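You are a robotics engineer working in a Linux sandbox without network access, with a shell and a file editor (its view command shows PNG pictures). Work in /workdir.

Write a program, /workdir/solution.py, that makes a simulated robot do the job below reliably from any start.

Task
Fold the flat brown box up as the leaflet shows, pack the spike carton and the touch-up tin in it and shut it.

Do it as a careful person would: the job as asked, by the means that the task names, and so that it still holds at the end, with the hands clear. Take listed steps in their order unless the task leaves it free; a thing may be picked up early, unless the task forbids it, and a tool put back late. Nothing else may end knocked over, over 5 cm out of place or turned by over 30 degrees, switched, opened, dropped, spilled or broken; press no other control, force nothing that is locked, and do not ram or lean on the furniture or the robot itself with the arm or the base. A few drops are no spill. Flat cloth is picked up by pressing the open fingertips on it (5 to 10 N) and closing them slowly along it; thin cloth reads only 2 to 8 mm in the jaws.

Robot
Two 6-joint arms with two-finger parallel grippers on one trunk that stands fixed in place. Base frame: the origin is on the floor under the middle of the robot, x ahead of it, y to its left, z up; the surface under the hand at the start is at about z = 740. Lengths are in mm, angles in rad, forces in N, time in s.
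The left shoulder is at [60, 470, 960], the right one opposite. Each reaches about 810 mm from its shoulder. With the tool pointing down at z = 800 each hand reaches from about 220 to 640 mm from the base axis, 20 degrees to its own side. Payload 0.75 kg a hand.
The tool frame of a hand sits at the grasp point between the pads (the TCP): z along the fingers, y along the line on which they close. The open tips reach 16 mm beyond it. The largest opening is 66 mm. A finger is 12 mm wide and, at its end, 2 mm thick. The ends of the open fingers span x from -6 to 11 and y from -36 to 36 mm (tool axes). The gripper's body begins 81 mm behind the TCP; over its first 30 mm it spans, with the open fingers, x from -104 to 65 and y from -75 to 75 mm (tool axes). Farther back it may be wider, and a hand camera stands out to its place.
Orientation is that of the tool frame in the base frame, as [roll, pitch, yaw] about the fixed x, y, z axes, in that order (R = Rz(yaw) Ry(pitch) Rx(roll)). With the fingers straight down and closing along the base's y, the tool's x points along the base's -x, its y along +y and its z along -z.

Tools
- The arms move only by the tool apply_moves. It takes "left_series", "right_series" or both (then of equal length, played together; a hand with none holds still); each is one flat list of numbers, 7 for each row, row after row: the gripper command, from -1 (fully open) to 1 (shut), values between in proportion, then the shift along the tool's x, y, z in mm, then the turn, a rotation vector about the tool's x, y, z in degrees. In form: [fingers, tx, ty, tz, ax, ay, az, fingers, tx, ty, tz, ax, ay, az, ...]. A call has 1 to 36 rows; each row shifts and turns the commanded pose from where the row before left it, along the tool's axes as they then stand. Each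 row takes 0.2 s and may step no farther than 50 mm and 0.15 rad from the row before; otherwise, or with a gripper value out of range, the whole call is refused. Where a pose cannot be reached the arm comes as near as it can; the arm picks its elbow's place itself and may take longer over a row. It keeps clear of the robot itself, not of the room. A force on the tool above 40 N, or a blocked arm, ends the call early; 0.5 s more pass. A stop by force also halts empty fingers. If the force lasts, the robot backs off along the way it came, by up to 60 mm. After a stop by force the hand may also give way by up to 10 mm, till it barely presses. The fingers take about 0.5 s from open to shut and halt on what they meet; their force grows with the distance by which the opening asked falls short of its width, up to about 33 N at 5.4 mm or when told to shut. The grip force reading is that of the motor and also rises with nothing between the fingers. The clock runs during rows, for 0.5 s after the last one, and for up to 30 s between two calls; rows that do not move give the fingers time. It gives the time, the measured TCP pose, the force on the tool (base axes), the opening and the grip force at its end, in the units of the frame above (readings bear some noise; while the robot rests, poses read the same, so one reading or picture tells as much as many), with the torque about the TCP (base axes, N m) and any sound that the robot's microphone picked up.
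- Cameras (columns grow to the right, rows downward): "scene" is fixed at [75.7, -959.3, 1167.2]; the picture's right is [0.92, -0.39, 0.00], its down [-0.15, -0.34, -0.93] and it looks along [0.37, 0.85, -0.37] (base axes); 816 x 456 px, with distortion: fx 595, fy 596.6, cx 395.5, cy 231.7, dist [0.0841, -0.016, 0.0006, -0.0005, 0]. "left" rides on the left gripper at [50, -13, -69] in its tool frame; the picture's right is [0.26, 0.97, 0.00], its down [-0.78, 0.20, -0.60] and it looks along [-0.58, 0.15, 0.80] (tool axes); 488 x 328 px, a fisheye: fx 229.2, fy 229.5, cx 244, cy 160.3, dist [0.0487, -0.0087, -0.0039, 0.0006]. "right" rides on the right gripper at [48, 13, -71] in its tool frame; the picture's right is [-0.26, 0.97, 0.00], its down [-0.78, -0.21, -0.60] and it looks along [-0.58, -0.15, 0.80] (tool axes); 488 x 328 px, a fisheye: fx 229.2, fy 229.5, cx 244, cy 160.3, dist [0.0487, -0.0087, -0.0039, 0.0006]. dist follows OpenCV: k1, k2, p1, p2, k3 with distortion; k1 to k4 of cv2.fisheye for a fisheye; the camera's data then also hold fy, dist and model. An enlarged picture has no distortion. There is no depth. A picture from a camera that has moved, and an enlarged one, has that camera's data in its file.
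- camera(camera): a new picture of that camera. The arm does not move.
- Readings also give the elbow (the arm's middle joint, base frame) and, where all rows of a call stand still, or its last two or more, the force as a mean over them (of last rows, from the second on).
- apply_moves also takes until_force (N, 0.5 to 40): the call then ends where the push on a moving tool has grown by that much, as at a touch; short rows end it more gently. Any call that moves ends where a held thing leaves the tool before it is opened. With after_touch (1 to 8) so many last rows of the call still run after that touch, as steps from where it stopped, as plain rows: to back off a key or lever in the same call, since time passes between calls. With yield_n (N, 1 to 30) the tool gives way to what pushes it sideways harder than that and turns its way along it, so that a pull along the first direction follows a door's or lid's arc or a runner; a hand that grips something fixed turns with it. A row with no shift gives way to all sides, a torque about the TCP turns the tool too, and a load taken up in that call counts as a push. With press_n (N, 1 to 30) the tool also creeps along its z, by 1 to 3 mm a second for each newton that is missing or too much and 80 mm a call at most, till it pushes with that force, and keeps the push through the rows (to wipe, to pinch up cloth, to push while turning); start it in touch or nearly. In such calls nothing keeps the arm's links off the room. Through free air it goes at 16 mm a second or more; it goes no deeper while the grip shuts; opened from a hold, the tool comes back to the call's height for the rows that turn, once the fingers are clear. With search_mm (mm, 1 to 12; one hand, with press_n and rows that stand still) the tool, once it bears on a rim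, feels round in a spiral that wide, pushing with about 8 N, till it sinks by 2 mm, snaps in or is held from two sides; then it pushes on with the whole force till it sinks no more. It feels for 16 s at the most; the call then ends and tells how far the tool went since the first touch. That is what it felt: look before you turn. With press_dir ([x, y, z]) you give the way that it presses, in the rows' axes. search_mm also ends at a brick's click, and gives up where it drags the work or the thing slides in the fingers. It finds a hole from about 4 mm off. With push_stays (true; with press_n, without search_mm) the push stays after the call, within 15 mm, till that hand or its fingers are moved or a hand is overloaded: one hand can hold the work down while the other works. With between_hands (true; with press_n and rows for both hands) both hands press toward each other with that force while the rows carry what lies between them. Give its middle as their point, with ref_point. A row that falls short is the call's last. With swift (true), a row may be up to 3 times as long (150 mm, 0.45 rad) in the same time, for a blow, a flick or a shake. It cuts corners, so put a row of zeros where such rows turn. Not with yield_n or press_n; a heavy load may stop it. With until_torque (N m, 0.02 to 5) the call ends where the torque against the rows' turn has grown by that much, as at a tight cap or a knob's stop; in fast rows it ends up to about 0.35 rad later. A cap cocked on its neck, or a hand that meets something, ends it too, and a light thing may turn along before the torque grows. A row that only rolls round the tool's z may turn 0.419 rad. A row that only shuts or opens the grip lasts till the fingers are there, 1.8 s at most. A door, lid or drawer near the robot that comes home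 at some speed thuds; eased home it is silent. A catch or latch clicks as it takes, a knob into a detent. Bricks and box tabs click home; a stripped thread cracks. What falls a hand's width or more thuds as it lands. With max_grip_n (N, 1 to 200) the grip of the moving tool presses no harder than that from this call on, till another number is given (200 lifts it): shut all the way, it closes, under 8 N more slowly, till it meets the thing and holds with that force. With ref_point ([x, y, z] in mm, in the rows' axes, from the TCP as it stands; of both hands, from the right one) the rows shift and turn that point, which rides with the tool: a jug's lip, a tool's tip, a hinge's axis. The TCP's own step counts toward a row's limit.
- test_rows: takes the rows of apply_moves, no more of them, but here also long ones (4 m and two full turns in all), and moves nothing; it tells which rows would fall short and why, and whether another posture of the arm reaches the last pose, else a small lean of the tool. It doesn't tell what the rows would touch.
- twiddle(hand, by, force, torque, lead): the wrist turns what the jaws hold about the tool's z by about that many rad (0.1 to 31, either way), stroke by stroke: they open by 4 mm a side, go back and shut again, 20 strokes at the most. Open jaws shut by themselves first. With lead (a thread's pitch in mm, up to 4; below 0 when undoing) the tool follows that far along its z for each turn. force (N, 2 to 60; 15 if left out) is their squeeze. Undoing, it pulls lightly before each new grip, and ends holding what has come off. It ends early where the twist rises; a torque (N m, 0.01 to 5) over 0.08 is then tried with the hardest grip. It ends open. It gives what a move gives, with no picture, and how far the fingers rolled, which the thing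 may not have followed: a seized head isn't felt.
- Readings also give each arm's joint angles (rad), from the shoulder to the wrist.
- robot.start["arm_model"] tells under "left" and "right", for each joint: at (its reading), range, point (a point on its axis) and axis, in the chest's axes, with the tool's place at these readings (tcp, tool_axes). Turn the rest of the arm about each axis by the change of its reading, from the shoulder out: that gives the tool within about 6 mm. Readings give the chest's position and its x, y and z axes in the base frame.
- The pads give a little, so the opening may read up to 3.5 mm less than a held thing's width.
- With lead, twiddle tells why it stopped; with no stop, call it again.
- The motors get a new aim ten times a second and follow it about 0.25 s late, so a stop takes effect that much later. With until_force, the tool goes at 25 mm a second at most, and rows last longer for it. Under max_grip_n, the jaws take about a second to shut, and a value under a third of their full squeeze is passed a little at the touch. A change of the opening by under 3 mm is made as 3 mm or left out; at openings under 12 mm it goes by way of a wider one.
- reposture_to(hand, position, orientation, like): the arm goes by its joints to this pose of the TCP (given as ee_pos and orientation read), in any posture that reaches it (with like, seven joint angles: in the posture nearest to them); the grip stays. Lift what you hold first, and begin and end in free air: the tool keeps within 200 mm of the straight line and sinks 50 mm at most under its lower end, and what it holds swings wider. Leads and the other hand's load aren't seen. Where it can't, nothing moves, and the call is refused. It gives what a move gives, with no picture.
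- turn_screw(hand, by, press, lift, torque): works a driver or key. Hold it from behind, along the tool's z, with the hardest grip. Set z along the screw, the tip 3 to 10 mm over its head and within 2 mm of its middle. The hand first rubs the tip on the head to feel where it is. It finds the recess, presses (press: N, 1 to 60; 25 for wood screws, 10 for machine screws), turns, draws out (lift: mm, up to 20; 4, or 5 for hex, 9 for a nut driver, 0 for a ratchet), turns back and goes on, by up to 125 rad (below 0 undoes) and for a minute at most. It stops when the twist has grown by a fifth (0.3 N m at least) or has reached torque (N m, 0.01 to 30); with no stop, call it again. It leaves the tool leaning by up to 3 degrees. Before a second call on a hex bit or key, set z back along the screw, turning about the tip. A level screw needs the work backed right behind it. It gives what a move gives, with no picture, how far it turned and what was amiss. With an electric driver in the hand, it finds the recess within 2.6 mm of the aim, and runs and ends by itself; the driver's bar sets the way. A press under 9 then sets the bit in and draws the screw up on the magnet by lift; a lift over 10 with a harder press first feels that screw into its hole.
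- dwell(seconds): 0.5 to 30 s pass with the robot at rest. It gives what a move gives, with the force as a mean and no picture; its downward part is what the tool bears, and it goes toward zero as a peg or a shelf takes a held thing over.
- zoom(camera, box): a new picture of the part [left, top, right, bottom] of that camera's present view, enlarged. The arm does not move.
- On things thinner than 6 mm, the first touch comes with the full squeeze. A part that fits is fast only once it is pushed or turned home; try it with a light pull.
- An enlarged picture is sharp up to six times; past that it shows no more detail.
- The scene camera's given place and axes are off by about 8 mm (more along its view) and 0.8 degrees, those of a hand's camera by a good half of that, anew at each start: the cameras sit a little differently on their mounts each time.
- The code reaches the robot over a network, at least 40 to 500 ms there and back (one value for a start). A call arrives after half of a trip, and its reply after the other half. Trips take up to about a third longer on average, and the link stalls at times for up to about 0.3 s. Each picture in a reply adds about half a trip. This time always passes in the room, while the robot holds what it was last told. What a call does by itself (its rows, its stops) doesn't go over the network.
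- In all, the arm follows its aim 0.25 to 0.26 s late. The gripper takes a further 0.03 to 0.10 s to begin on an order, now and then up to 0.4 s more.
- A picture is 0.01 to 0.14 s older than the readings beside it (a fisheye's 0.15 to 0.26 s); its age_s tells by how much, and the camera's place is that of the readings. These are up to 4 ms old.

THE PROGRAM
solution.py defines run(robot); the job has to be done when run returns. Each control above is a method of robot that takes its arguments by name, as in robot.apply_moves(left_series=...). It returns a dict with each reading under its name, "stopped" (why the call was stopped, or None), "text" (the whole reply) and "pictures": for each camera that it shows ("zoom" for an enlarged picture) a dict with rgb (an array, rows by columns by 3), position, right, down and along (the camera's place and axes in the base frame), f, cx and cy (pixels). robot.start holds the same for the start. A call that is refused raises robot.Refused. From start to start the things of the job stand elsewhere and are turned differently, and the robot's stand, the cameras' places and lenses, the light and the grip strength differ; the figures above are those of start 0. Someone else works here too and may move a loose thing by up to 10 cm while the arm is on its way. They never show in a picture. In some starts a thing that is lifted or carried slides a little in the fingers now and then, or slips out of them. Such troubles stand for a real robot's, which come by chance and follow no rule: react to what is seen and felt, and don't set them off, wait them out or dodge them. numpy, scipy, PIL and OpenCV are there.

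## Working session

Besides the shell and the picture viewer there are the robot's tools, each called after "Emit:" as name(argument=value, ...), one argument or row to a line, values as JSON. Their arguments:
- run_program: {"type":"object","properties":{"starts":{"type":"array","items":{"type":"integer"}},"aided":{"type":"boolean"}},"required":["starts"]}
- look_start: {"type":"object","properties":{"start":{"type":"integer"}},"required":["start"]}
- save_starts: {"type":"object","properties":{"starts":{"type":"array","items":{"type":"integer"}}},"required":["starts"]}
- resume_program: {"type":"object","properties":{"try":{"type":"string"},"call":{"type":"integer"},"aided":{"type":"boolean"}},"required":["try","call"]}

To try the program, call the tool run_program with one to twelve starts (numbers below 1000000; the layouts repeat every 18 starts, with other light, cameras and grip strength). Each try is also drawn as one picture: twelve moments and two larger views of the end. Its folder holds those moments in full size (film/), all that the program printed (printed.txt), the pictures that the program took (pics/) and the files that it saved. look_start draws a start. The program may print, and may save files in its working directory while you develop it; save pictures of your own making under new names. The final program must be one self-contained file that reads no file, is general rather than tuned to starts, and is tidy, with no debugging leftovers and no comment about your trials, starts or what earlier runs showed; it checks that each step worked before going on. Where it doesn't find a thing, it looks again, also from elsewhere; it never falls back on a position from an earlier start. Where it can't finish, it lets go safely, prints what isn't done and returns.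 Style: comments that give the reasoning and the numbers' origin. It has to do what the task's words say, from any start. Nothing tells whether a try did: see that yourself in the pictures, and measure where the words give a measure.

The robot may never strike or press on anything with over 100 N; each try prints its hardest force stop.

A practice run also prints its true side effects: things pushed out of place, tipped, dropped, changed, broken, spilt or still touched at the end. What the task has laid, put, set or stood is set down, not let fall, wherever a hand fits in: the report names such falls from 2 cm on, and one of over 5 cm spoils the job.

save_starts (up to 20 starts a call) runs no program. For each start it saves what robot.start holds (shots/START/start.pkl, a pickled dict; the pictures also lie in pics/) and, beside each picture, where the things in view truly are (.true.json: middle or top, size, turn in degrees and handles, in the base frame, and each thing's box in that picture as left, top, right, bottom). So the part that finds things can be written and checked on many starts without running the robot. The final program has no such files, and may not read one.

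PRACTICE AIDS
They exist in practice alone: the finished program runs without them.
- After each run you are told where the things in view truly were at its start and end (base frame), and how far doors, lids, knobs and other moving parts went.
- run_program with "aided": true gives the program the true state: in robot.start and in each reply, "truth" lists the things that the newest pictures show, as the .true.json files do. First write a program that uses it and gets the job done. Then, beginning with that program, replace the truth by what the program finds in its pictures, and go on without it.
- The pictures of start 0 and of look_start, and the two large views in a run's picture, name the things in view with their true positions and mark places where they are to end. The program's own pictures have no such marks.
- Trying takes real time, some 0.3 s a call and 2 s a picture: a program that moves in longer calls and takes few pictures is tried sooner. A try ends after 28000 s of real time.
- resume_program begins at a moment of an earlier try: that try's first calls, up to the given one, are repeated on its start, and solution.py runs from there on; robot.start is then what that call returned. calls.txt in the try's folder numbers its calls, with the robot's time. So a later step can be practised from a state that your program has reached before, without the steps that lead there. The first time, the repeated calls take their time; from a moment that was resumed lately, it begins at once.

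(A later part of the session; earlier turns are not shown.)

```bash
cd /workdir; cat src/l_run.py; cat src/k_job.py
```

```text
    # ---- the whole job

    def stand_clear(self):
        """Sets down what is carried, opens the jaws on any card, and draws the fingers back the way they point."""
        for h in sorted(HANDS, key=lambda h: -self.tip(h)[2]):
            try:
                if self.arms.opening[h] == SHUT and self.arms.width(h) > 1:
                    for newtons in (6, 4) * (self.arms.width(h) > 40):
                        self.go({h: self.aim(h)}, press=newtons, hold=30)
                    self.go({h: min(self.arms.width(h) + 24, OPEN)}, push={h: NO_FORCE}, hold=2, max_grip_n=200)
                back = 40 * (self.tip(h)[2] < 190)
                self.go({h: self.aim(h) @ pose(np.eye(3), [0, 0, -back])}, push={h: NO_FORCE}, step=6, max_grip_n=200)
            except Trouble as trouble:
                print(f'The {h} hand could not be drawn back: {trouble}')
        # Card that was let go halfway may have sprung up 100 mm higher than it stood before.
        self.travel({h: (self.aside(h), OPEN) for h in HANDS}, 100)

    def recover(self):
        """Finds the box and the items anew, ever farther from where the box was, and reads how it stands."""
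        last = place_of(self.B)
        for k in range(len(SHIFTS)):
            try:
                self.stand_clear()
                views = self.survey(SHIFTS[(self.tried + k) % len(SHIFTS)])
                self.find_items(views)
                grid = [value + np.arange(-6 - 4 * k, 7 + 4 * k) * step for value, step in zip(last, (25, 25, 10))]
                starts = [(angles, place) for angles in self.guesses() for place in (last, search_box(views, angles, *grid))]
                fit = self.best_fit(views, starts)
                self.note('look', 'survey', fit)
                # With its angles wrong, even a box that is rightly placed shows little more than a third of its outline.
                if fit.share > 0.5 - 0.1 * k:
                    self.sight.suppose(on_table(*fit.x[BOX]))
                    return self.inspect(10 + 5 * k, 4)
            except MISHAPS as trouble:
                print(f'Looking again from elsewhere: {trouble}')
        raise Trouble('the box is not to be seen')

    def achieve(self, what, done, how):
        """Tries a step till it is seen to be done."""
        why = None
        for self.tried in range(len(HOLDS)):
            if done():
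                return
            if why:
                print(f'Once more, {what}: {why}')
            why = 'it did not come out right'
            self.note('step', how)
            try:
                how()
            except MISHAPS as trouble:
                self.note('trouble', trouble)
                why = trouble
                self.recover()
        if not done():
            raise Trouble(why)

    def work(self):
        """Does the job, and says what is left if it can't."""
        what, steps = 'finding the box', self.steps()
        try:
            self.begin()
            for what, done, how in steps:
                self.achieve(what, done, how)
            print('The box is packed and shut' + ('.' if self.clicked() else ', but its tabs were not heard to click.'))
        except MISHAPS as trouble:
            print(f'Stopped: {trouble}. Not done:', ', '.join([what] + [step[0] for step in steps]))
        try:
            self.stand_clear()
        except Trouble as trouble:
            print(f'The hands could not be taken aside: {trouble}')


def run(robot):
    Job(robot).work()

# ---------------------------------------------------------------- the job, step by step

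# Too little force on the holding finger lets the blank slip; too much, with the joints' friction, passes the
# robot's limit of 40 N. So each new try at a step takes another.
HOLDS = 21, 24, 18, 22, 20, 24, 19, 22


class Job(Worker):
    """A crease keeps about 0.6 of the angle to which it is bent and held for 3 s, so all are bent too far."""

    def begin(self):
        """Finds the flat blank, the items and the free bench. End for end the blank looks much alike, so both ways are fitted."""
        for shift in SHIFTS:
            views = self.survey(shift)
            if self.bench is None:
                for h in HANDS:
                    self.sight.mount([view for view in views if view.name == h])
                grid = np.arange(260, 620, 25), np.arange(-350, 251, 25), np.arange(0, 360, 12)
                place = search_box(views[:4] + views[-1:], self.angles, *grid)
                other_way = place_of(on_table(*place) @ MIDDLE @ on_table(0, 0, 180) @ inv(MIDDLE))
                fit = self.best_fit(views, [(self.angles, place), (self.angles, other_way)])
                self.note('look', 'survey', fit)
                if fit.share < 0.65:
                    continue
                self.sight.accept(fit, views)
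            self.find_items(views)
            if self.bench is None:
                self.bench, self.fixtures = bench_map(views, np.vstack([xf(self.B, card({}, above=-9)), self.things()]))
                self.sight.chart = self.bench
            if len(self.items) == 2:
                break
        if self.bench is None:
            raise Trouble('the flat box is not to be seen')

    def ready(self, plan, where, need):
        """The plan for a step; unless it has that margin where the box lies, the box is moved to its station."""
        for slides in range(6):
            if where != 'shut' and self.angles['back'] < 10:
                self.make_room(where)
            m, how = plan(self.B, self.angles, self.things())
            to = station(where, self.B)
            if m >= need and apart(self.B, to, 200, 20) < 1 or apart(self.B, to, 8, 2.5) < 1 or slides == 5:
                break
            self.slide(to) if self.angles['back'] < 10 else self.lower(to)
        self.note('plan', m, how)
        if not how:
            raise Trouble('out of reach')
        return how

    def feel_bench(self, hand, at, out, tilt):
        """Sets the outer fingertip on the bench and takes the height from that."""
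        self.go({hand: self.aim(hand)}, press=4, hold=12)
        at.level += self.tip(hand)[2] - tip_of(at(out, 0, tilt)[0])[2]
        self.note('level', at.level)

    def fold(self, name, where, force, presses, peak=135):
        """Folds a side, a wing or the flap up.

        No fingertip gets under flat card. Pushed hard at the edge it holds by friction, though, and lifts
        the panel far enough for the crease to keep a bend. Then it goes behind and sweeps the panel over."""
        hand, at, holder = self.ready(partial(plan_fold, name=name, bench=self.bench), where, 12 if 'side' in name else 6)
        other, out, r = OTHER[hand], at.out, at.depth
        self.reach({hand: at(r + 12, 18), other: (rise(holder, 22), SHUT)}, hand)
        ears = {ear + name[-1]: -41 for ear in ('front ear', 'back ear') if name.startswith('side')}
        self.expected = {name: 0.65 * peak + 6 * bool(presses), **ears}
        self.hold(other, HOLDS[self.tried])
        if self.angles[name] < 10:
            self.feel_bench(hand, at, r, 12)
            self.go({hand: at(r - 1, 0)}, press=3, push={hand: -0.45 * force * out}, step=1.5, hold=2)
            at.level += self.tip(hand)[2] - tip_of(at(r, 0)[0])[2]
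            self.note('edge', hand)
            self.go({hand: at(r - 3, 0), other: self.aim(other)}, step=0.5, hold=1,
                    push={hand: -force * out, other: self.arms.force(other) + 0.5 * force * out})
            self.note('push', hand)
            lift = ((2, 4), (5, 5), (8, 6), (11, 7), (14, 8), (17, 9), (20, 9), (24, 9), (28, 9), (33, 9), (39, 8), (46, 6))
            self.go({hand: [at.arc(angle, r - inward, 2) for angle, inward in lift]}, step=2.6, hold=3,
                    push={hand: -force * (cs(35)[0] * out + cs(35)[1] * UP) + 5 * UP})
            self.note('lifted', hand)
            self.go({hand: at.arc(50, r + 2, 4)}, push={hand: -2 * out}, step=2)
            self.go({hand: at(r + 14, 30)}, push={hand: NO_FORCE}, step=10, free=True)
        self.go({hand: at(r + 10, 5)}, step=10)
        self.note('set', hand)
        r -= 14
        self.go({hand: [at.arc(angle, r) for angle in range(15, 76, 10)]}, push={hand: -4 * out}, step=10)
        # Past the upright the jaws close, so that the inner finger stays off the card.
        sweep = [at.arc(angle, r, 0, np.interp(angle, [75, 135], [12, 30]), np.interp(angle, [85, 125], [OPEN, 25]))
                 for angle in range(85, peak + 1, 10)]
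        self.go({hand: sweep}, push={hand: -5 * unit(UP + out)}, step=10, hold=0 if presses else 18)
        self.note('over', hand)
        for newtons, rows in presses:
            self.go({hand: [self.aim(hand)] * 3}, press=newtons, along=-UP - 0.5 * out, hold=rows)
            self.note('pressed', hand)
        self.go({hand: sweep[:0:-1]}, push={hand: NO_FORCE}, step=5)
        # Once let go, a box that lies on its lid may rock back onto its floor and lift the lid 150 mm.
        self.go({hand: [at(26, r + 4), at(36, r + 4), at(36, 75)]}, step=10, free=True)
        if not ears:
            self.go({hand: self.over(hand, at(36, 170)[0], self.things(), 90)}, step=20)
        self.release(other)
        self.inspect()

    def ear(self, name):
        """Pushing an ear would bend the side instead, so the jaws take it and turn it about its crease."""
        hand, grip, holder = self.ready(partial(plan_ear, name=name), 'ears', 6)
        other, start = OTHER[hand], float(np.clip(self.angles[name], -27, 90))
        self.reach({hand: (grip(start, 0), OPEN), other: (rise(holder, 22), SHUT)}, hand)
        self.expected = {name: 80, 'side' + name[-1]: 90}
        self.hold(other, 15)
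        start = max(start, -6)
        self.go({hand: [(grip(max(start - 12, self.angles[name]), 0), 30), (grip(start, 0), SHUT)]}, hold=2)
        self.note('grip', hand)
        self.go({hand: [grip(angle, 3 * (angle > 60)) for angle in np.arange(141, start, -7)[::-1]]}, turn=8, hold=22)
        self.note('over', hand)
        self.go({hand: [grip(angle, 6) for angle in range(134, 83, -7)] + [26]}, turn=8, hold=2)
        self.release(other)
        self.inspect()

    def prise(self):
        """Gives the front wall its first bend.

        With three creases in a row it would buckle under a push that is hard enough to lift it by friction.
        So one hand lifts the tray while the other puts a fingertip under the edge."""
        hand, at, grip = self.ready(plan_prise, 'ears', 6)
        other = OTHER[hand]
        self.reach({hand: at(116, 14, 36), other: (rise(grip, 30), 40)}, hand)
        self.expected = {'front': 23, 'top': 0, 'inner': 0}
        self.go({other: grip}, step=10, free=True)
        self.go({other: SHUT}, hold=2)
        self.note('grip', other)
        self.go({hand: at(114, 4, 36), other: about(np.array([0, 200.0, 0]), rot([1, 0, 0], -6)) @ grip}, step=5, free=True)
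        self.note('raised', hand, other)
        self.go({hand: at(88, 4, 36)}, step=8)
        self.note('under', hand)
        self.go({other: grip}, step=5)
        self.go({other: [self.aim(other)] * 3}, press=10, hold=4)
        self.note('down', hand, other)
        self.trace(hand, [at(*key, 36) for key in ((82, 16), (74, 32), (63, 47), (50, 60))], push={hand: 2 * (UP - at.out)}, step=4)
        self.go({hand: self.aim(hand)}, hold=10)
        self.note('held', hand, other)
        self.go({hand: [at(*key, 36) for key in ((74, 32), (90, 16), (122, 14))]}, push={hand: NO_FORCE}, step=10)
        self.go({other: [self.aim(other)] * 3 + [40]}, push={other: NO_FORCE}, hold=2)
        self.inspect()

    def front(self):
        """Raises the front wall and rolls the inner wall over the ears and down.

        Of two creases in a row, the one that breaks first takes all the bend. The wall top's has to be
        that one, or the inner wall comes down short of its slots."""
        hand, at, holder = self.ready(plan_front, 'ears', 6)
        other, out, self.arms.heard = OTHER[hand], at.out, ''
        keys = lambda *each: [at(*key) for key in each]
        beyond = 110 * cs(min(self.angles['front'], 50))[0] + 21        # the outer finger passes the wall's free end
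        self.reach({hand: at(beyond + 2, 14, 30), other: (rise(holder, 22), SHUT)}, hand)
        self.expected = {'front': 90, 'top': 80, 'inner': 100, 'front ear+': 90, 'front ear-': 90}
        self.hold(other, 20)
        if self.angles['top'] < 35:
            self.go({hand: at(beyond, 6, 30)}, free=True)
            self.trace(hand, keys((84, 7, 30), (68, 17, 30), (50, 30, 28), (33, 50, 24, 60), (20, 72, 22, 50), (4, 80, 20, 45)),
                       push={hand: -3 * out}, step=6)
            self.trace(hand, keys((-6, 80, 20, 45), (-14, 77, 20, 45), (-22, 72, 20, 45)), push={hand: -7 * out - 3 * UP}, step=4)
            self.trace(hand, keys((-28, 64, 20, 45), (-30, 57, 20, 45)), push={hand: -2 * out - 8 * UP}, step=4, hold=4)
            self.trace(hand, keys((-20, 56, 20, 45), (-10, 56, 20, 45)), push={hand: 2 * out - 8 * UP}, step=4, hold=6)
            self.go({hand: keys((0, 75, 20, 45), (25, 95, 20, 45), (25, 115, 20, 45), (85, 105, 40, 50))}, push={hand: NO_FORCE}, step=14)
        self.go({hand: keys((95, 60, 40, 50), (90, 37, 40, 50))}, step=14)
        self.note('back', hand)
        # One fingertip raises the front wall while the other rolls the inner wall down; then both pinch.
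        self.trace(hand, [at(away, 36, 40, 50) for away in (30, 18, 9)], push={hand: -3 * out - UP}, step=6)
        self.trace(hand, keys((7, 34, 30, 50), (6, 31, 20, 50)), push={hand: -2 * out - 4 * UP}, step=4, turn=4)
        self.trace(hand, keys((4, 26, 12, 42), (3, 18, 5, 36), (3, 10, 0, 32), (3, 9, 0, 25)), push={hand: -out - 4 * UP}, step=3, turn=4)
        self.go({hand: keys((3, 10, 0, 20), (2, 11, 0, 14), (2, 12, 0, SHUT))}, push={hand: NO_FORCE}, hold=5)
        self.note('pinch', hand)
        self.go({hand: SHUT}, hold=2, max_grip_n=14)
        self.note('eased', hand)
        # Sliding down the pinched wall, the inner finger drags the tabs into their slots.
        for newtons, rows in (10, 4), (18, 8):
            self.go({hand: [self.aim(hand)] * 3}, press=newtons, hold=rows)
            self.note('drag', hand)
        self.go({hand: [self.aim(hand)] * 3}, push={hand: NO_FORCE})
        self.go({hand: 40}, hold=3, max_grip_n=200)
        self.note('open', hand)
        self.release(other)
        self.inspect()

    def lock(self):
        """Presses the wall top level with the flank of the shut fingers, so that the tabs click home.

        If that brings no click, the inner wall is rolled down once more."""
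        if self.tried == 2 and not self.clicked():
            self.front()
        hand, at = self.ready(plan_lock, 'ears' if self.angles['back'] < 10 else 'shut', 6)
        self.reach({hand: (at(-60, 72), SHUT), OTHER[hand]: (self.aside(OTHER[hand]), OPEN)}, hand)
        for newtons, rows in (3, 14), (8, 6), (14, 6), (19, 10):
            self.go({hand: [self.aim(hand)] * 3}, press=newtons, hold=rows)
            self.note('press', hand)
            if self.tip(hand)[2] < WALL - 15:
                raise Trouble('the front wall gave way')
        self.release(hand)
        self.pressed = True
        self.angles.update(dict.fromkeys(('front', 'top', 'inner', 'front ear+', 'front ear-'), 90))
        self.inspect()

    def clicked(self):
        return self.arms.heard.count('click') >= 2

    def tip_tray(self):
        """Bends the back wall's crease: the wall is held down and the tray is tipped up against it.

        The box then rests on its lid, so that wings and flap can be folded on the bench."""
        hand, R, holder = self.ready(plan_tip, 'lid', 6 if self.tried else 99)
        other, first = OTHER[hand], self.angles['floor'] + self.angles['back']
        at = lambda out: pose(R, on_front(first, out) - TIP * R[:, 2])
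        inward = lambda tray: np.array([0, cs(tray)[0], -cs(tray)[1]])
        self.reach({hand: (at(20), SHUT), other: (rise(holder, 22), SHUT)}, hand, other)
        self.expected, self.pressed = {'floor': 36, 'back': 0, 'lid': 0, 'front': 90}, False
        self.hold(other, 18)
        self.go({hand: at(3)}, step=5, free=True)
        self.go({hand: [self.aim(hand)] * 3}, press=5, along=inward(first), hold=4)
        trays = [first] + [tray for tray in range(15, 91, 15) if tray > first + 5] + [90, 75, 60, 45]
        for start, end in zip(trays, trays[1:]):
            # The push leads the wall's normal by 12 degrees, which keeps the fingertip from sliding off.
            lead = (start + end) / 2 + 12
            self.go({hand: moved(self.aim(hand), on_front(end) - on_front(start))}, press=6 if end >= start else 3, step=5,
                    along=inward(lead), push={hand: 1.5 * (end > start) * inward(lead - 90)}, hold=15 * (start == end))
            self.note('tray', hand)
        self.go({hand: moved(self.aim(hand), -42 * inward(45))}, push={hand: NO_FORCE}, step=8)
        self.release(other)
        self.inspect()

    def lower(self, to=None):
        """Takes the tray by a side wall, lays it down, which raises the lid, and moves the box if need be."""
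        change = np.eye(4) if to is None else inv(self.B) @ to
        plan = plan_lower(self.B, self.angles, self.things(), change)[1]
        if not plan:
            raise Trouble('the tray is out of reach')
        (hand, grip), tray = plan, self.angles['floor']
        at = lambda angle: placed({'floor': angle})['floor'] @ grip
        self.reach({hand: (at(tray) @ pose(np.eye(3), [0, 0, -35]), 50), OTHER[hand]: (self.aside(OTHER[hand]), OPEN)}, hand)
        self.expected = {'floor': 0, 'back': self.angles['back'] + 0.9 * tray, 'front': self.angles['front']}
        self.go({hand: at(tray)}, step=10, free=True)
        self.go({hand: SHUT}, hold=3)
        self.note('grip', hand)
        self.trace(hand, [at(share * tray) for share in (0.67, 0.33, 0) if tray > 3], step=8, turn=4, free=True)
        if to is not None:
            self.go({hand: change @ at(0)}, step=8, turn=3, free=True)
            self.items.update({name: to @ inv(self.B) @ T for name, T in self.items.items() if self.in_tray(name)})
            self.sight.suppose(self.B @ change)
        self.go({hand: 40}, hold=3)
        self.inspect(10, 4)

    def pack(self, name):
        """The carton goes lengthwise to one side, the tin beside it, both well behind where the flap tucks in."""
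        if name not in self.items:
            raise Trouble(f'the {name} is not to be seen')
        # Someone may have pushed the item under the raised lid; then the box is drawn off it and it is put elsewhere.
        if self.under_lid(name) or self.tried % 3 == 2 and not self.in_tray(name):
            self.lower(station('flap', self.B))
            self.recover()
            self.make_room('shut')
        self.ready(partial(plan_pack, name=name, start=self.items[name], carton=self.items[CARTON]), 'shut', 3)
        self.carry(name, berths(self.B, name, self.items[CARTON]))

    def packed(self, name):
        """An item that has slipped and fallen into the box, or lies near a wall, is laid anew if it can be taken."""
        strict = self.tried < 3
        if name not in self.items or strict and self.laid != name:
            return False
        x, y, _ = xf(inv(self.B) @ self.items[name], ITEM_POINTS[name]).T
        return max(abs(x).max() - 71, abs(y - 10).max() - 60) < (0 if strict else 18)

    def shut(self):
        """One hand brings the lid over from behind; the other keeps the box from sliding, then tucks the flap in."""
        rear, fork_at, bar = self.ready(plan_shut, 'shut', 8)
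        hand = OTHER[rear]
        self.reach({rear: (fork_at(on_lid(self.angles['back'], 0, 135) + [0, 30, -20]), OPEN), hand: (bar(-107, 42, 45), SHUT)}, hand)
        self.expected = {'back': 88, 'lid': 95, 'flap': 85}
        self.go({hand: bar(-87, 42, 45)}, step=5, free=True)
        self.note('ready', hand, rear)
        closing = (45, 7, 135), (60, 8, 130), (74, 9, 120), (86, 11, 85), (90, 16, 65), (90, 28, 62), (90, 42, 60)
        self.go({rear: [fork_at(on_lid(*key)) for key in closing]}, step=6, hold=3, free=True)
        self.note('close', rear)
        self.go({rear: [fork_at(on_lid(90, lid, 58)) for lid in (52, 63)]}, step=3, hold=6, free=True)
        self.note('close', rear)
        top, forward = self.aim(rear), np.array([0.0, -1, 0])
        tuck = lambda lid, flap: bar(*on_flap(lid, flap)[1:], 45)
        self.go({hand: [bar(-110, 50, 45), bar(-112, 122, 45), tuck(62, min(self.angles['flap'], 65) - 25)]}, step=10, free=True)
        self.note('up', hand, rear)
        # The fingertip stays on one spot of the flap while the lid comes down; a sliding one would jam it.
        for lid, flap, force in (62, 75, 1), (62, 92, 3), (64, 108, 5), (69, 110, 5), (74, 110, 5), (78, 108, 5):
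            lower = rise(top, 51 * (np.tan(np.radians(90 - lid)) - np.tan(np.radians(28))))
            self.go({hand: tuck(lid, flap), rear: lower}, push={hand: -force * forward, rear: force * forward}, step=3, hold=1, free=True)
            self.note('tuck', hand, rear)
        self.go({hand: bar(-86, 66, 45), rear: self.aim(rear)}, push={hand: NO_FORCE, rear: NO_FORCE}, step=4)
        self.note('let go', hand, rear)
        self.go({hand: [bar(-102, 80, 45), bar(-102, 115, 35), bar(-47, 110, 20)]}, step=12, free=True)
        self.go({hand: bar(-47, 80, 20)}, step=6)
        for newtons in 3, 6:
            self.go({hand: [self.aim(hand)] * 3}, press=newtons, hold=14)
            self.note('press', hand)
        self.go({rear: moved(self.aim(rear), [0, 40, 50])}, push={rear: NO_FORCE}, step=8)
        self.release(hand)
        self.inspect(10, 4)

    def steps(self):
        """(what, whether it is done, how), in the leaflet's order."""
        a = self.angles
        (near, far), home = sides(self.B), station('shut', self.B)
        # Near its shoulder the arm is stiffer, and needs less force asked of it.
        for tag, where, force in (near, 'near side', 13), (far, 'far side', 15):
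            yield where, lambda: a['side' + tag] > 90.5 - 1.5 * self.tried, partial(self.fold, 'side' + tag, where, force, ((12, 4), (18, 32)))
        for name in 'back ear' + near, 'back ear' + far, 'front ear' + near, 'front ear' + far:
            yield name, lambda: a[name] > 68, partial(self.ear, name)
        yield 'front bent', lambda: a['front'] > 10, self.prise
        yield 'front wall', lambda: a['front'] > 75 and a['top'] + a['inner'] > 160, self.front
        yield 'tabs', lambda: self.pressed and (self.clicked() or self.tried > 3), self.lock
        yield 'back wall', lambda: a['floor'] + a['back'] > 30 - 2 * self.tried, self.tip_tray
        for name in 'wing' + near, 'wing' + far:
            yield name, lambda: a[name] > 86, partial(self.fold, name, 'lid', 14, ((6, 4), (9, 16)))
        yield 'flap', lambda: a['flap'] > 50 - 10 * self.tried, partial(self.fold, 'flap', 'flap', 14, (), 105)
        yield 'lid up', lambda: a['floor'] < 8 and apart(self.B, home, 40, 10) < 1, partial(self.lower, home)
        yield 'front wall again', lambda: a['front'] > 75, self.front
        yield 'tabs again', lambda: self.pressed, self.lock
        for name in CARTON, TIN:
            yield name, lambda: self.packed(name), partial(self.pack, name)
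        yield 'lid shut', lambda: a['back'] + a['lid'] > 175 and a['flap'] > 45, self.shut
```

```bash
cd /workdir; cat src/j_worker.py; cat dev/dry.sh; cat /tmp/faults.py; cat dev/sum.sh
```

```text
# ---------------------------------------------------------------- looking and getting about

NO_FORCE = np.zeros(3)


class Worker:
    """What all steps share: the state of the box, looking, moving between places, holding the card down."""

    def __init__(self, robot):
        self.arms = Arms(robot)
        self.sight = Sight(robot, self.arms)
        self.go, self.aim, self.tip = self.arms.go, self.arms.aim, self.arms.tip
        self.angles, self.expected = dict.fromkeys(PANELS, 0.0), {}     # as last seen; as the step under way should leave them
        self.items, self.fixtures, self.bench = {}, np.zeros((0, 3)), None
        self.tried, self.pressed, self.laid = 0, False, None

    @property
    def B(self):
        return self.arms.frame

    def note(self, *words):
        pass

    def things(self, but=None):
        """Points of all that stands on the bench beside the box."""
        return np.vstack([self.fixtures] + [xf(T, ITEM_POINTS[name]) for name, T in self.items.items() if name != but])

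    def guesses(self):
        """How the box may stand: as the step under way should leave it, or as it was.

        Once the back wall's crease is bent, it may also have rocked from its floor onto its lid, or back."""
        guesses = [{**self.angles, **self.expected}] * bool(self.expected) + [dict(self.angles)]
        return guesses + [{**a, 'floor': a['back'], 'back': a['floor']} for a in guesses if 10 < a['floor'] + a['back'] < 60]

    def obstacles(self, but=None):
        return np.vstack([xf(self.B, card(angles)) for angles in (self.angles, self.guesses()[0])] + [self.things(but)])

    # ---- looking

    def survey(self, shift):
        """Both hands look from high above the bench, and so does the scene camera."""
        views, points = [], self.obstacles() + 25 * UP
        for tip, toward, tilt, closing in SURVEY:
            goals = {}
            for h, flip in zip(HANDS, np.array([[1, 1, 1], [1, -1, 1]])):
                T = tip_pose((tip + shift) * flip + TABLE * UP, lean(toward * flip[:2], tilt), closing * flip[[1, 0, 2]])
                goals[h] = self.over(h, inv(self.B) @ T, points, 250), OPEN
            self.go(goals, swing=True, step=40, hold=1)
            views += [self.sight.view(h) for h in HANDS]
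        return views + [self.sight.view('scene')]

    def best_fit(self, views, starts):
        """The best fit of the box near any of these (angles, place)."""
        fits = []
        for angles, place in starts:
            grid = [value + np.arange(-3, 4) * step for value, step in zip(place, (10, 10, 3))]
            self.sight.expect(search_box(self.sight.placed(views, self.sight.x), angles, *grid), 20, 5)
            fits.append(self.sight.fit(views, angles, FAR))
        return max(fits, key=lambda fit: fit.share)

    def find_items(self, views):
        """Searches the whole bench. An item that does not show keeps its last place, but only as one to keep clear of."""
        found = {name: locate_item(views, name) for name in (CARTON, TIN)}
        self.note('items', *found.values())
        self.items.update({name: T for name, T in found.items() if T is not None})

    def glance(self, hand):
        """One picture brings the box's place and that hand's errors up to date."""
        views = [self.sight.view(hand)]
        self.sight.loosen(1, 0.3)
        fit = self.sight.fit(views, self.angles)
        self.note('look', hand, fit)
        if fit.count > 20 and fit.share < 0.72 - 0.04 * self.tried or apart(self.B, on_table(*fit.x[BOX]), 14, 4) > 1:
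            raise Trouble('the box is not where it was')
        self.sight.accept(fit, views)

    def measure(self, views, reaches):
        """Finds the box's place and the angles in doubt; all angles, if those don't explain the pictures.

        A right model has 0.85 of its outline found or more, one that is 20 mm off about half."""
        guesses = self.guesses()
        fit = max((self.sight.fit(views, angles, reaches) for angles in guesses), key=lambda fit: fit.share)

        def reading(names):
            likeness = Likeness(self.sight.placed(views, fit.x), on_table(*fit.x[BOX]), self.bench)
            return self.sight.fit(views, likeness.best_angles(guesses, names), start=fit.x)

        unsure = {name for guess in guesses for name in PANELS if name in self.expected or guess[name] != self.angles[name]}
        if unsure:
            fit = reading(unsure)
        if fit.share < 0.8:
            self.note('look', 'first', fit)
            fit = max(fit, reading(PANELS), key=lambda each: each.share - 0.15 * (each is not fit))
        self.note('look', 'all', fit)
        if fit.share < 0.7 or fit.count < 100:
            raise Trouble('the box is not where it was')
        self.sight.accept(fit, views)
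        self.angles.update({name: float(angle) if abs(angle) > 2.5 else 0.0 for name, angle in fit.angles.items()})
        self.expected = {}

    def inspect(self, mm=4.0, deg=1.5):
        """Looks at what came of a step, from both ends of the box, which shows between the open fingers.

        mm, deg: how far the box may be from where it is thought to be."""
        where = placed(self.guesses()[0])
        middle = np.mean([xf(where[name], SPREAD[name]).mean(0) for name in self.expected or ['floor']], 0)
        x, y = np.clip(xf(self.B, [0, middle[1], 0])[:2], (350, -110), (420, 110))
        points, goals = self.obstacles(), {}
        for hand, side in zip(HANDS, (1, -1)):
            T = inv(self.B) @ tip_pose([x, y + 165 * side, TABLE + 160], -UP, [side, 0, 0])
            goals[hand] = self.over(hand, T, points, 130), OPEN
        self.travel(goals, 25)
        views = [self.sight.view(name) for name in (*HANDS, 'scene')]
        self.sight.loosen(mm, deg)
        self.measure(views, FAR if mm > 8 else NEAR)
        self.watch(views)

    def watch(self, views):
        """Whether someone has moved an item, by up to 100 mm. From afar its place is good to about 15 mm only."""
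        found = {name: locate_item(views, name, T[:3, 3], 112) for name, T in self.items.items()}
        found = {name: T for name, T in found.items() if T is not None and np.linalg.norm((T - self.items[name])[:2, 3]) > 22}
        self.note('moved' if found else '', *found, *found.values())
        self.items.update(found)
        return bool(found)

    # ---- moving

    def aside(self, hand):
        """A place out of the other hand's way."""
        side = 1 if hand == 'left' else -1
        return inv(self.B) @ tip_pose([370, 330 * side, TABLE + 190], lean([1, 0], 5), [140 * side, 310, 0])

    def over(self, hand, T, points, within):
        """The pose T, lifted clear of what stands within that distance, and drawn in if that is out of reach."""
        tip = tip_of(self.B @ T)
        top = points[np.linalg.norm(points[:, :2] - tip[:2], axis=1) < within, 2].max(initial=TABLE + 25)
        inward = self.B[:3, :3].T @ unit((SHOULDER[hand] - tip) * [1, 1, 0])
        tries = [moved(rise(T, max(0, top + 40 - tip[2])), k * inward) for k in range(0, 61, 10)]
        return max(tries, key=lambda P: min(ease(hand, self.B @ P), 4))

    def clearance(self, way, openings, points):
        """The least margin along a list of poses for both hands, which are passed by the joints."""
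        worst = 99.0
        for a, b in zip(way, way[1:]):
            balls = {}
            for h in HANDS:
                ends = joints(h, self.B @ a[h]), joints(h, self.B @ b[h])
                balls[h] = body(h, np.array([tool_at(h, q) for q in np.linspace(*ends, 9)[1:]]), openings[h])
                if a[h] is not b[h]:
                    worst = min(worst, room(balls[h]).min(), gap(balls[h], points).min(), balls[h][:, 0, 2].min() - TABLE - 30)
            worst = min(worst, *(gap(left, right) - 5 for left, right in zip(*balls.values())))
        return worst

    def travel(self, goals, higher=0):
        """Lifts the hands and swings them over their goals, which are (pose, opening)."""
        points, here = self.obstacles() + higher * UP, {h: self.aim(h) for h in HANDS}
        openings = {h: goals[h][1] if h in goals else self.arms.opening[h] for h in HANDS}
        mix = lambda left, right: {'left': left['left'], 'right': right['right']}
        best = -999.0, None
        for within in 90, 250:
            a, b, c = ({h: self.over(h, where(h), points, within) if h in goals else here[h] for h in HANDS}
                       for where in (here.get, lambda h: goals[h][0], self.aside))
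            for way in [a, b], [a, mix(b, a), b], [a, mix(a, b), b], [a, mix(c, a), mix(c, b), b], [a, mix(a, c), mix(b, c), b], [a, c, b]:
                if best[0] < 8:
                    best = max(best, (self.clearance(way, openings, points), way), key=lambda entry: entry[0])
        self.note('travel', best[0])
        first, *rest = best[1]
        if any(apart(first[h], here[h], 1, 1) > 1 for h in goals):
            self.go({h: first[h] for h in goals}, push=dict.fromkeys(goals, NO_FORCE), step=20)
        self.go({h: [(poses[h], openings[h]) for poses in rest] for h in goals}, swing=True, step=40, hold=1)

    def reach(self, goals, *eyes):
        """Travels, looks with these hands' cameras to aim anew, and lowers the hands onto their goals."""
        self.travel({h: (T, OPEN if h in eyes else opening) for h, (T, opening) in goals.items()})
        for hand in eyes:
            self.glance(hand)
        self.go({h: [opening] * 2 * (opening != self.arms.opening[h]) + [T] for h, (T, opening) in goals.items()}, step=20, free=True)

    def settle(self, hand, T):
        """Goes to T and corrects till the fingertips are within 2 mm of it."""
        for _ in range(4):
            self.go({hand: T}, step=12, hold=1, free=True)
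            if np.linalg.norm((self.tip(hand) - tip_of(T)) * [1, 1, 0.4]) < 2:
                break

    def hold(self, hand, force):
        """Comes down gently, then presses the card onto the bench."""
        self.go({hand: self.aim(hand)}, press=3, hold=6)
        self.go({hand: [self.aim(hand)] * 6}, press=force, hold=6)
        self.note('hold', hand)

    def release(self, hand):
        """Takes off the sideways push first and the weight slowly, or the fingertip would drag the card."""
        self.go({hand: [self.aim(hand)] * 2}, push={hand: self.arms.force(hand) * UP})
        self.go({hand: [rise(self.aim(hand), z) for z in (1, 2, 3, 4, 6, 8)]}, push={hand: NO_FORCE})
        self.go({hand: rise(self.aim(hand), 30)}, step=10, free=True)

    def trace(self, hand, keys, **options):
        """One call for each key pose, so that the card has time to give."""
        for key in keys:
            self.go({hand: key}, **options)
            self.note('.', hand)

    # ---- moving the box and the items

    def slide(self, to):
        """Presses on the flat card with 8 N a hand, at which the fingertips just hold, and takes it along."""
        plan = plan_slide(self.B, self.angles, self.things(), to, self.bench)[1]
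        if not plan:
            raise Trouble('the box is out of reach')
        (spots, to), B = plan, self.B
        self.note('slide', place_of(to), *[spot[:2] for spot, _ in spots.values()])
        at = lambda h, P: inv(B) @ pose(spots[h][1], xf(P, spots[h][0]) - TIP * spots[h][1][:, 2])
        self.reach({h: (rise(at(h, B), 12), SHUT) if h in spots else (self.aside(h), OPEN) for h in HANDS}, next(iter(spots)))
        if not self.tried and self.watch([self.sight.view(name) for name in (*HANDS, 'scene')]):
            raise Trouble('an item has been moved')
        self.go({h: self.aim(h) for h in spots}, press=3, hold=5)
        self.go({h: [self.aim(h)] * 3 for h in spots}, press=8, hold=4)
        off = {h: np.r_[(self.tip(h) - tip_of(at(h, B)))[:2], (self.aim(h) - at(h, B))[2, 3]] for h in spots}
        for shares in (0.17, 0.33), (0.5, 0.67), (0.83, 1):
            self.go({h: [moved(at(h, gliding(B, to, share)), off[h]) for share in shares] for h in spots},
                    push={h: 3 * unit(tip_of(at(h, to)) - tip_of(at(h, B)) + 1e-6) for h in spots}, step=8, press=8)
            self.note('slid', *spots)
        lag = {h: (tip_of(self.aim(h)) - self.tip(h)) * [1, 1, 0] for h in spots}
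        if max(map(np.linalg.norm, lag.values())) > 4:
            self.go({h: moved(self.aim(h), lag[h]) for h in spots}, step=4, hold=2, press=8)
        here = {h: moved(self.aim(h), self.tip(h) - tip_of(self.aim(h))) for h in spots}
        self.go({h: [rise(here[h], z) for z in (2, 4, 8)] for h in spots}, push=dict.fromkeys(spots, NO_FORCE), step=14)
        self.go({h: rise(here[h], 40) for h in spots}, step=14, free=True)
        self.sight.suppose(self.B @ inv(B) @ to)
        self.inspect(15, 5)

    def in_tray(self, name):
        return abs((inv(self.B) @ self.items[name])[:2, 3]).max() < 75

    def under_lid(self, name):
        x, y, _ = xf(inv(self.B) @ self.items[name], ITEM_POINTS[name]).T
        return self.angles['back'] > 10 and ((abs(x) < 100) & (y > 85) & (y < 245)).any()

    def see_item(self, name, hand, within):
        """Looks for an item near its last place with a hand's camera."""
        found = locate_item([self.sight.view(hand)], name, self.items[name][:3, 3], within)
        self.note('item', name, found)
        if found is None:
            raise Trouble(f'the {name} is not where it was')
        moved_by, self.items[name] = np.linalg.norm((found - self.items[name])[:2, 3]), found
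        return moved_by

    def carry(self, name, targets):
        """Takes an item to one of the targets (base frame) and sets it down."""
        width = ITEM_WIDTH[name]
        for _ in range(3):
            plan = plan_carry(name, self.items[name], targets, self.obstacles(name))[1]
            if not plan or self.under_lid(name):
                raise Trouble(f'the {name} is out of reach')
            hand, grip, way = plan
            self.note('carry', name, hand, place_of(way[-1]))
            # From any higher, a leaning hand would have the item beyond the rim of its picture.
            above = inv(self.B) @ rise(way[0] @ grip, 65)
            self.travel({hand: (above, OPEN), OTHER[hand]: (self.aside(OTHER[hand]), OPEN)})
            self.settle(hand, above)
            before = self.items[name]
            if self.see_item(name, hand, 120) < 15 and (name == TIN or apart(before, self.items[name], 99, 8) < 1):
                break
        change = lambda: self.items[name] @ inv(before) if name == CARTON else pose(np.eye(3), (self.items[name] - before)[:3, 3])
        over = lambda: rise(inv(self.B) @ change() @ way[0] @ grip, 36)
        # The jaws have only 6 mm to spare on either side, so the hand looks again from close by.
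        self.settle(hand, over())
        if self.see_item(name, hand, 30) > 15:
            raise Trouble(f'the {name} has moved')
        self.settle(hand, over())
        tools = [inv(self.B) @ T @ grip for T in [change() @ way[0], change() @ way[1], *way[2:]]]
        self.go({hand: rise(tools[0], 4)}, step=6, hold=1)
        # The fingertips feel for what the item lies on, and close just above that.
        self.go({hand: self.aim(hand)}, press=3, hold=6)
        self.note('felt', hand)
        if self.tip(hand)[2] > tip_of(tools[0])[2] + 9:
            raise Trouble(f'a finger has landed on the {name}')
        self.go({hand: rise(self.aim(hand), 1)}, push={hand: NO_FORCE})
        self.go({hand: SHUT}, hold=2, max_grip_n=20)
        self.note('grip', hand)
        if abs(self.arms.width(hand) - width + 1) > 4:
            raise Trouble(f'the {name} is not in the jaws')
        # A press may leave the command 10 mm too deep. The lift measures that, before the item can drag anything along.
        self.go({hand: tools[1]}, step=12, hold=1, carrying=True, free=True)
        self.note('lift', hand)
        self.go({hand: tools[2:-1]}, step=20, carrying=True, free=True)
        self.note('there', hand)
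        self.items[name] = way[-1]
        self.go({hand: rise(tools[-1], 3)}, step=8, carrying=True)
        self.go({hand: self.aim(hand)}, press=3, hold=5, carrying=True)
        self.note('down', hand)
        self.go({hand: [min(width + 10, OPEN)] * 2}, push={hand: NO_FORCE}, max_grip_n=200)
        self.laid = name
        self.go({hand: rise(self.aim(hand), 80)}, step=12, hold=1)
        self.see_item(name, hand, 60)

    def make_room(self, first):
        """Parks the items where they are out of the way of the box at this station and at all later ones."""
        slack = slack_chart(taken_up(self.B, first))
        for name in self.items:
            now = on_bench(slack, xf(self.items[name], ITEM_POINTS[name])).min()
            if now > 3 or self.in_tray(name):
                continue
            # The fingers need room beside each item, and the chart is good to about 10 mm.
            others = [slack_chart(xf(T, ITEM_POINTS[other])) - 8 for other, T in self.items.items() if other != name]
            space = np.min([slack] + others, 0)
            space[self.bench < 12] = -999
            best = now - 8, None
            for score, place in parking_places(name, self.items[name], space)[:6]:
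                targets = [place, place @ pose(rot(UP, 180), 0)] if name == CARTON else [place]
                if score > best[0] and on_bench(slack, xf(place, ITEM_POINTS[name])).min() > now + 8:
                    m = plan_carry(name, self.items[name], targets, self.obstacles(name))[0]
                    best = max(best, (score + 3 * min(m - 4, 0), targets), key=lambda entry: entry[0])
            if best[1]:
                self.note('park', name, best[0], float(now))
                self.carry(name, best[1])
#!/bin/bash
cd /workdir; python3 dev/dry2.py $1 > /tmp/d1.txt 2>&1 & python3 dev/dry2.py $2 > /tmp/d2.txt 2>&1; wait; cat /tmp/d1.txt /tmp/d2.txt | sed -E 's/back ear/be/g; s/front ear/fe/g; s/ side//g; s/spike //; s/touch-up //; s/front bent/prise/; s/ \| /|/g' | tr '\n' ' ' | sed -E 's/ +calls ([0-9]+) rows [0-9]+ cpu ([0-9]+) / n\1 cpu\2\n/g'
def hook(s):
    x=s.B[0,3]; y=s.B[1,3]
    if y>-20: CFG['fault']=[('near side','over',1),('back ear+','grip',1),('front bent','under',1),('front wall','pinch',1),('wing+','lifted',1),('spike carton','there',1),('lid shut','tuck',3)]
    elif y>-100: CFG['fault']=[('far side','lifted',1),('front ear-','over',1),('front bent','raised',1),('front wall','.',8),('back wall','tray',4),('lid up','grip',1),('touch-up tin','lift',1),('lid shut','let go',1)]
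    else: CFG['fault']=[('near side','slid',2),('front wall','.',14),('tabs','press',2),('back wall','tray',7),('flap','over',1),('touch-up tin','there',1),('lid shut','close',2)]
#!/bin/bash
# sum.sh RUN: one line per start
for d in $(ls -d /workdir/runs/$1_*/ | sort -V); do echo -n "$(basename $d): "; grep -E "====|trouble|^end|Error|Trouble:|^RESULT|lost|stuck|moved" $d/log.txt | sed -E 's/ +t=[0-9]+ real=[0-9]+$//; s/^[0-9]+ ==== //; s/ \|.*//; s/\(the readings.*//; s/ side//; s/back ear/be/; s/front ear/fe/; s/spike //; s/touch-up //; s/stopped in row [0-9]+ //; s/the force on the tool passed its limit at//' | cut -c1-90 | tr '\n' ';'; echo; done
```

```bash
cd /workdir; cat src/c_motion.py; cat dev/z_dev.py
```

```text
# ---------------------------------------------------------------- moving both arms

class Arms:
    """Turns poses into rows. The joints are soft and sticky, so each command leads its aim by what
    the joints will lag and by what they will give under the load that the hand is to push with.

    Poses and forces, in and out, are true ones in `frame`, which is the box's; `offset` holds how far
    each joint truly stands from its reading."""

    def __init__(self, robot):
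        self.robot, self.reply, self.heard = robot, robot.start, ''
        self.frame, self.offset = np.eye(4), {h: np.zeros(6) for h in HANDS}
        self.opening = {h: float(robot.start[h + '_gripper_width']) for h in HANDS}
        self.rest()

    def rest(self):
        """After a stop the robot's commands are where the hands are."""
        self.sent = {h: self.read(h) for h in HANDS}
        self.goal = dict(self.sent)
        self.load = {h: np.zeros(3) for h in HANDS}
        self.drag = {h: np.zeros(6) for h in HANDS}

    def read(self, hand):
        return pose(Rotation.from_euler('xyz', self.reply[hand + '_orientation']).as_matrix(), self.reply[hand + '_ee_pos'])

    def true(self, hand, T):
        return inv(self.frame) @ bent(hand, T, self.offset[hand])

    def as_read(self, hand, T):
        return bent(hand, self.frame @ T, -self.offset[hand])

    def at(self, hand):
        return self.true(hand, self.read(hand))

    def aim(self, hand):
        return self.true(hand, self.goal[hand])

    def tip(self, hand):
        return tip_of(self.at(hand))

    def force(self, hand):
        """The force that the hand is meant to exert."""
        return self.frame[:3, :3].T @ self.load[hand]

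    def width(self, hand):
        return self.reply[hand + '_gripper_width']

    def command(self, hand, load):
        q = joints(hand, self.goal[hand])
        return tool_at(hand, q + STICTION * self.drag[hand] + yielding(hand, q, load))

    def path(self, ways, step, turn, swing):
        """Cuts the ways into rows of (pose, opening); the k-th entries of both hands are reached together."""
        now = {h: (self.goal[h], self.opening[h]) for h in ways}
        rows = []
        for k in range(max(map(len, ways.values()))):
            lines, count = {}, 1
            for h, way in ways.items():
                entry = way[min(k, len(way) - 1)]
                T, opening = entry if isinstance(entry, tuple) else (None, entry) if np.isscalar(entry) else (entry, now[h][1])
                start, end = now[h][0], now[h][0] if T is None else self.as_read(h, T)
                if swing:
                    ends = joints(h, start), joints(h, end)
                    lines[h] = lambda t, h=h, q=ends: tool_at(h, q[0] + t * (q[1] - q[0]))
                else:
                    lines[h] = lambda t, a=start, b=end: between(a, b, t)
                marks = [lines[h](t) for t in np.linspace(0, 1, 11 if swing else 2)]
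                longest = max(apart(a, b, step, turn) for a, b in zip(marks, marks[1:]))
                count = max(count, int(np.ceil((len(marks) - 1) * longest - 1e-6)))
                now[h] = end, opening
            rows += [{h: (lines[h]((i + 1) / count), now[h][1]) for h in ways} for i in range(count)]
        return rows

    def go(self, ways, step=30.0, turn=7.0, hold=0, swing=False, push=None, press=None, along=-UP, free=False, **options):
        """ways: for each hand a list of poses, openings or (pose, opening), or one of these.

        push: the force that a hand is to exert by the end. press: the robot keeps this force `along` a
        direction by itself. free: the move ends in free air, so what is left of the error is made up
        for in the next move. swing: go by the joints instead of in a straight line."""
        rows = self.path({h: w if isinstance(w, list) else [w] for h, w in ways.items()}, step, turn, swing)
        want = {h: self.frame[:3, :3] @ push[h] if h in (push or ()) else self.load[h] for h in ways}
        pressing = self.frame[:3, :3] @ unit(along) if press else np.zeros(3)
        if press:
            want = {h: w + (press - w @ pressing) * pressing for h, w in want.items()}
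            # The robot takes one direction in tool axes for both hands, so two hands get their mean.
            options.update(press_n=press, press_dir=unit(sum(pressing @ self.goal[h][:3, :3] for h in ways)).tolist())
        commands = []
        for k, row in enumerate(rows + rows[-1:] * hold):
            for h, (T, opening) in row.items():
                if not press:
                    self.drag[h] = np.clip(self.drag[h] + (joints(h, T) - joints(h, self.goal[h])) / 0.3, -1, 1)
                self.goal[h], self.opening[h] = T, opening
                self.load[h] = self.load[h] + (want[h] - self.load[h]) / max(len(rows) - k, 1)
            commands.append({h: (self.command(h, self.load[h]), self.opening[h]) for h in row})
        self.send(commands, pressing, options)
        for h in ways:
            off = self.read(h)[:3, 3] - self.goal[h][:3, 3]
            if press:
                self.goal[h] = moved(self.goal[h], (off @ pressing) * pressing)
                self.sent[h] = self.command(h, self.load[h])
            elif free:
                self.sent[h] = moved(self.sent[h], off)

    def send(self, commands, pressing, options):
        carrying, slips = options.pop('carrying', False), 0
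        while commands:
            series, played, before = {h + '_series': [] for h in commands[0]}, [], dict(self.sent)
            while commands and len(played) < 36:
                parts = int(max(apart(self.sent[h], T, 46, 8.2) for h, (T, _) in commands[0].items())) + 1
                for h, (T, opening) in commands[0].items():
                    T, R = between(self.sent[h], T, 1 / parts), self.sent[h][:3, :3]
                    shift, self.sent[h] = T[:3, 3] - self.sent[h][:3, 3], T
                    shift -= (shift @ pressing) * pressing
                    grip = float(np.clip(1 - 2 * opening / OPEN, -1, 1))
                    series[h + '_series'] += [grip, *(R.T @ shift).tolist(), *rotvec(R.T @ T[:3, :3]).tolist()]
                played.append(commands.pop(0) if parts == 1 else commands[0])
            try:
                self.reply = self.robot.apply_moves(**series, **options)
            except self.robot.Refused as refusal:
                self.rest()
                self.sent = before
                raise Trouble(refusal) from refusal
            self.heard += ' '.join(re.findall(r'heard: (.*)', self.reply['text']))
            why = self.reply['stopped'] or ('out of reach' if 'out of reach' in self.reply['text'] else None)
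            if not why:
                continue
            row, slips = re.search(r'row (\d+)', why), slips + 1
            if 'left the tool' not in why or carrying or not row or slips > 5:
                self.rest()
                raise Trouble(why)
            # Card that slides out from between the fingers counts as a lost load. Nothing is wrong then,
            # but the stop has taken the push off both hands, so that is put back before going on.
            self.sent = {h: self.read(h) for h in HANDS}
            idle = {h: (self.command(h, 0.85 * self.load[h]), self.opening[h]) for h in HANDS if not pressing.any()}
            commands = played[int(row[1]) - 1:] + commands
            commands = [{**idle, **each} for each in commands[:1] + commands]


# ================================================================ development only
import pickle, time, traceback
np.set_printoptions(precision=1, suppress=True, linewidth=200)
TRUE = {'front': 'front wall', 'top': 'wall top', 'inner': 'inner wall', 'back': 'back wall', 'lid': 'lid', 'flap': 'lid flap',
        'side+': 'right side', 'side-': 'left side', 'front ear+': 'right front ear', 'front ear-': 'left front ear',
        'back ear+': 'right back ear', 'back ear-': 'left back ear', 'wing+': 'right lid wing', 'wing-': 'left lid wing'}
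SHORT = {'front': 'FW', 'top': 'WT', 'inner': 'IW', 'back': 'BW', 'lid': 'L', 'flap': 'LF', 'side+': 'S+', 'side-': 'S-', 'front ear+': 'fe+', 'front ear-': 'fe-', 'back ear+': 'be+', 'back ear-': 'be-', 'wing+': 'W+', 'wing-': 'W-', 'floor': 'T'}
def log(*a):
    with open('log.txt', 'a') as f: print(*a, file=f)
def I(v): return '(' + ','.join('%d' % round(float(k)) for k in v) + ')'
class Spy:
    def __init__(s, robot):
        s.Refused = robot.Refused
        s.robot, s.start, s.T, s.n, s.shots, s.last, s.rec, s.job = robot, robot.start, {}, 0, [], robot.start, [], None; s.take(robot.start)
    def take(s, r):
        for t in r.get('truth') or []: s.T[t['name'].replace('flat brown box ', '')] = t
    def __getattr__(s, name):
        def call(*a, **k):
            r = getattr(s.robot, name)(*a, **k); s.n += 1; s.take(r)
            if name == 'camera':
                s.shots.append(dict(n=s.n, name=k['camera'], picture=r['pictures'][k['camera']], angles=s.angles(), place=s.place(), T=dict(s.T),
                                    read={q: s.last[q] for q in s.last if q.endswith(('_ee_pos', '_orientation', '_gripper_width'))}))
            elif name != 'zoom':
                s.last = r; A = s.job.arms
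                s.rec.append(dict(n=s.n, r={q: r[q] for q in r if q not in ('pictures', 'truth')}, sent=dict(A.sent), goal=dict(A.goal), load=dict(A.load), frame=A.frame, offset=dict(A.offset),
                                  opts={q: len(v) // 7 if 'series' in q else v for q, v in k.items()}, angles=s.angles(), place=s.place(), items={q: s.T.get(q) for q in (CARTON, TIN)}))
            return r
        return call
    def angles(s):
        if 'flat brown box' not in s.T: return None
        a = {n: s.T[t]['now'] for n, t in TRUE.items() if t in s.T}; a['floor'] = float(s.T['flat brown box']['tilt'])
        if 'back' in a: a['back'] -= a['floor']
        return a
    def place(s):
        b = s.T.get('flat brown box')
        if not b: return None
        if b['tilt'] > 3 and 'back wall' in s.T:
            w = s.T['back wall']; yaw = np.degrees(np.arctan2(w['axis'][1], w['axis'][0]))
            return np.r_[np.array(w['pivot'][:2]) - 81.5 * np.array(cs(yaw + 90)), yaw]
        return np.array([*b['centre'][:2], b['yaw']])
    def save(s): pickle.dump(s.shots, open('shots.pkl', 'wb')); pickle.dump(s.rec, open('rec.pkl', 'wb'))
```

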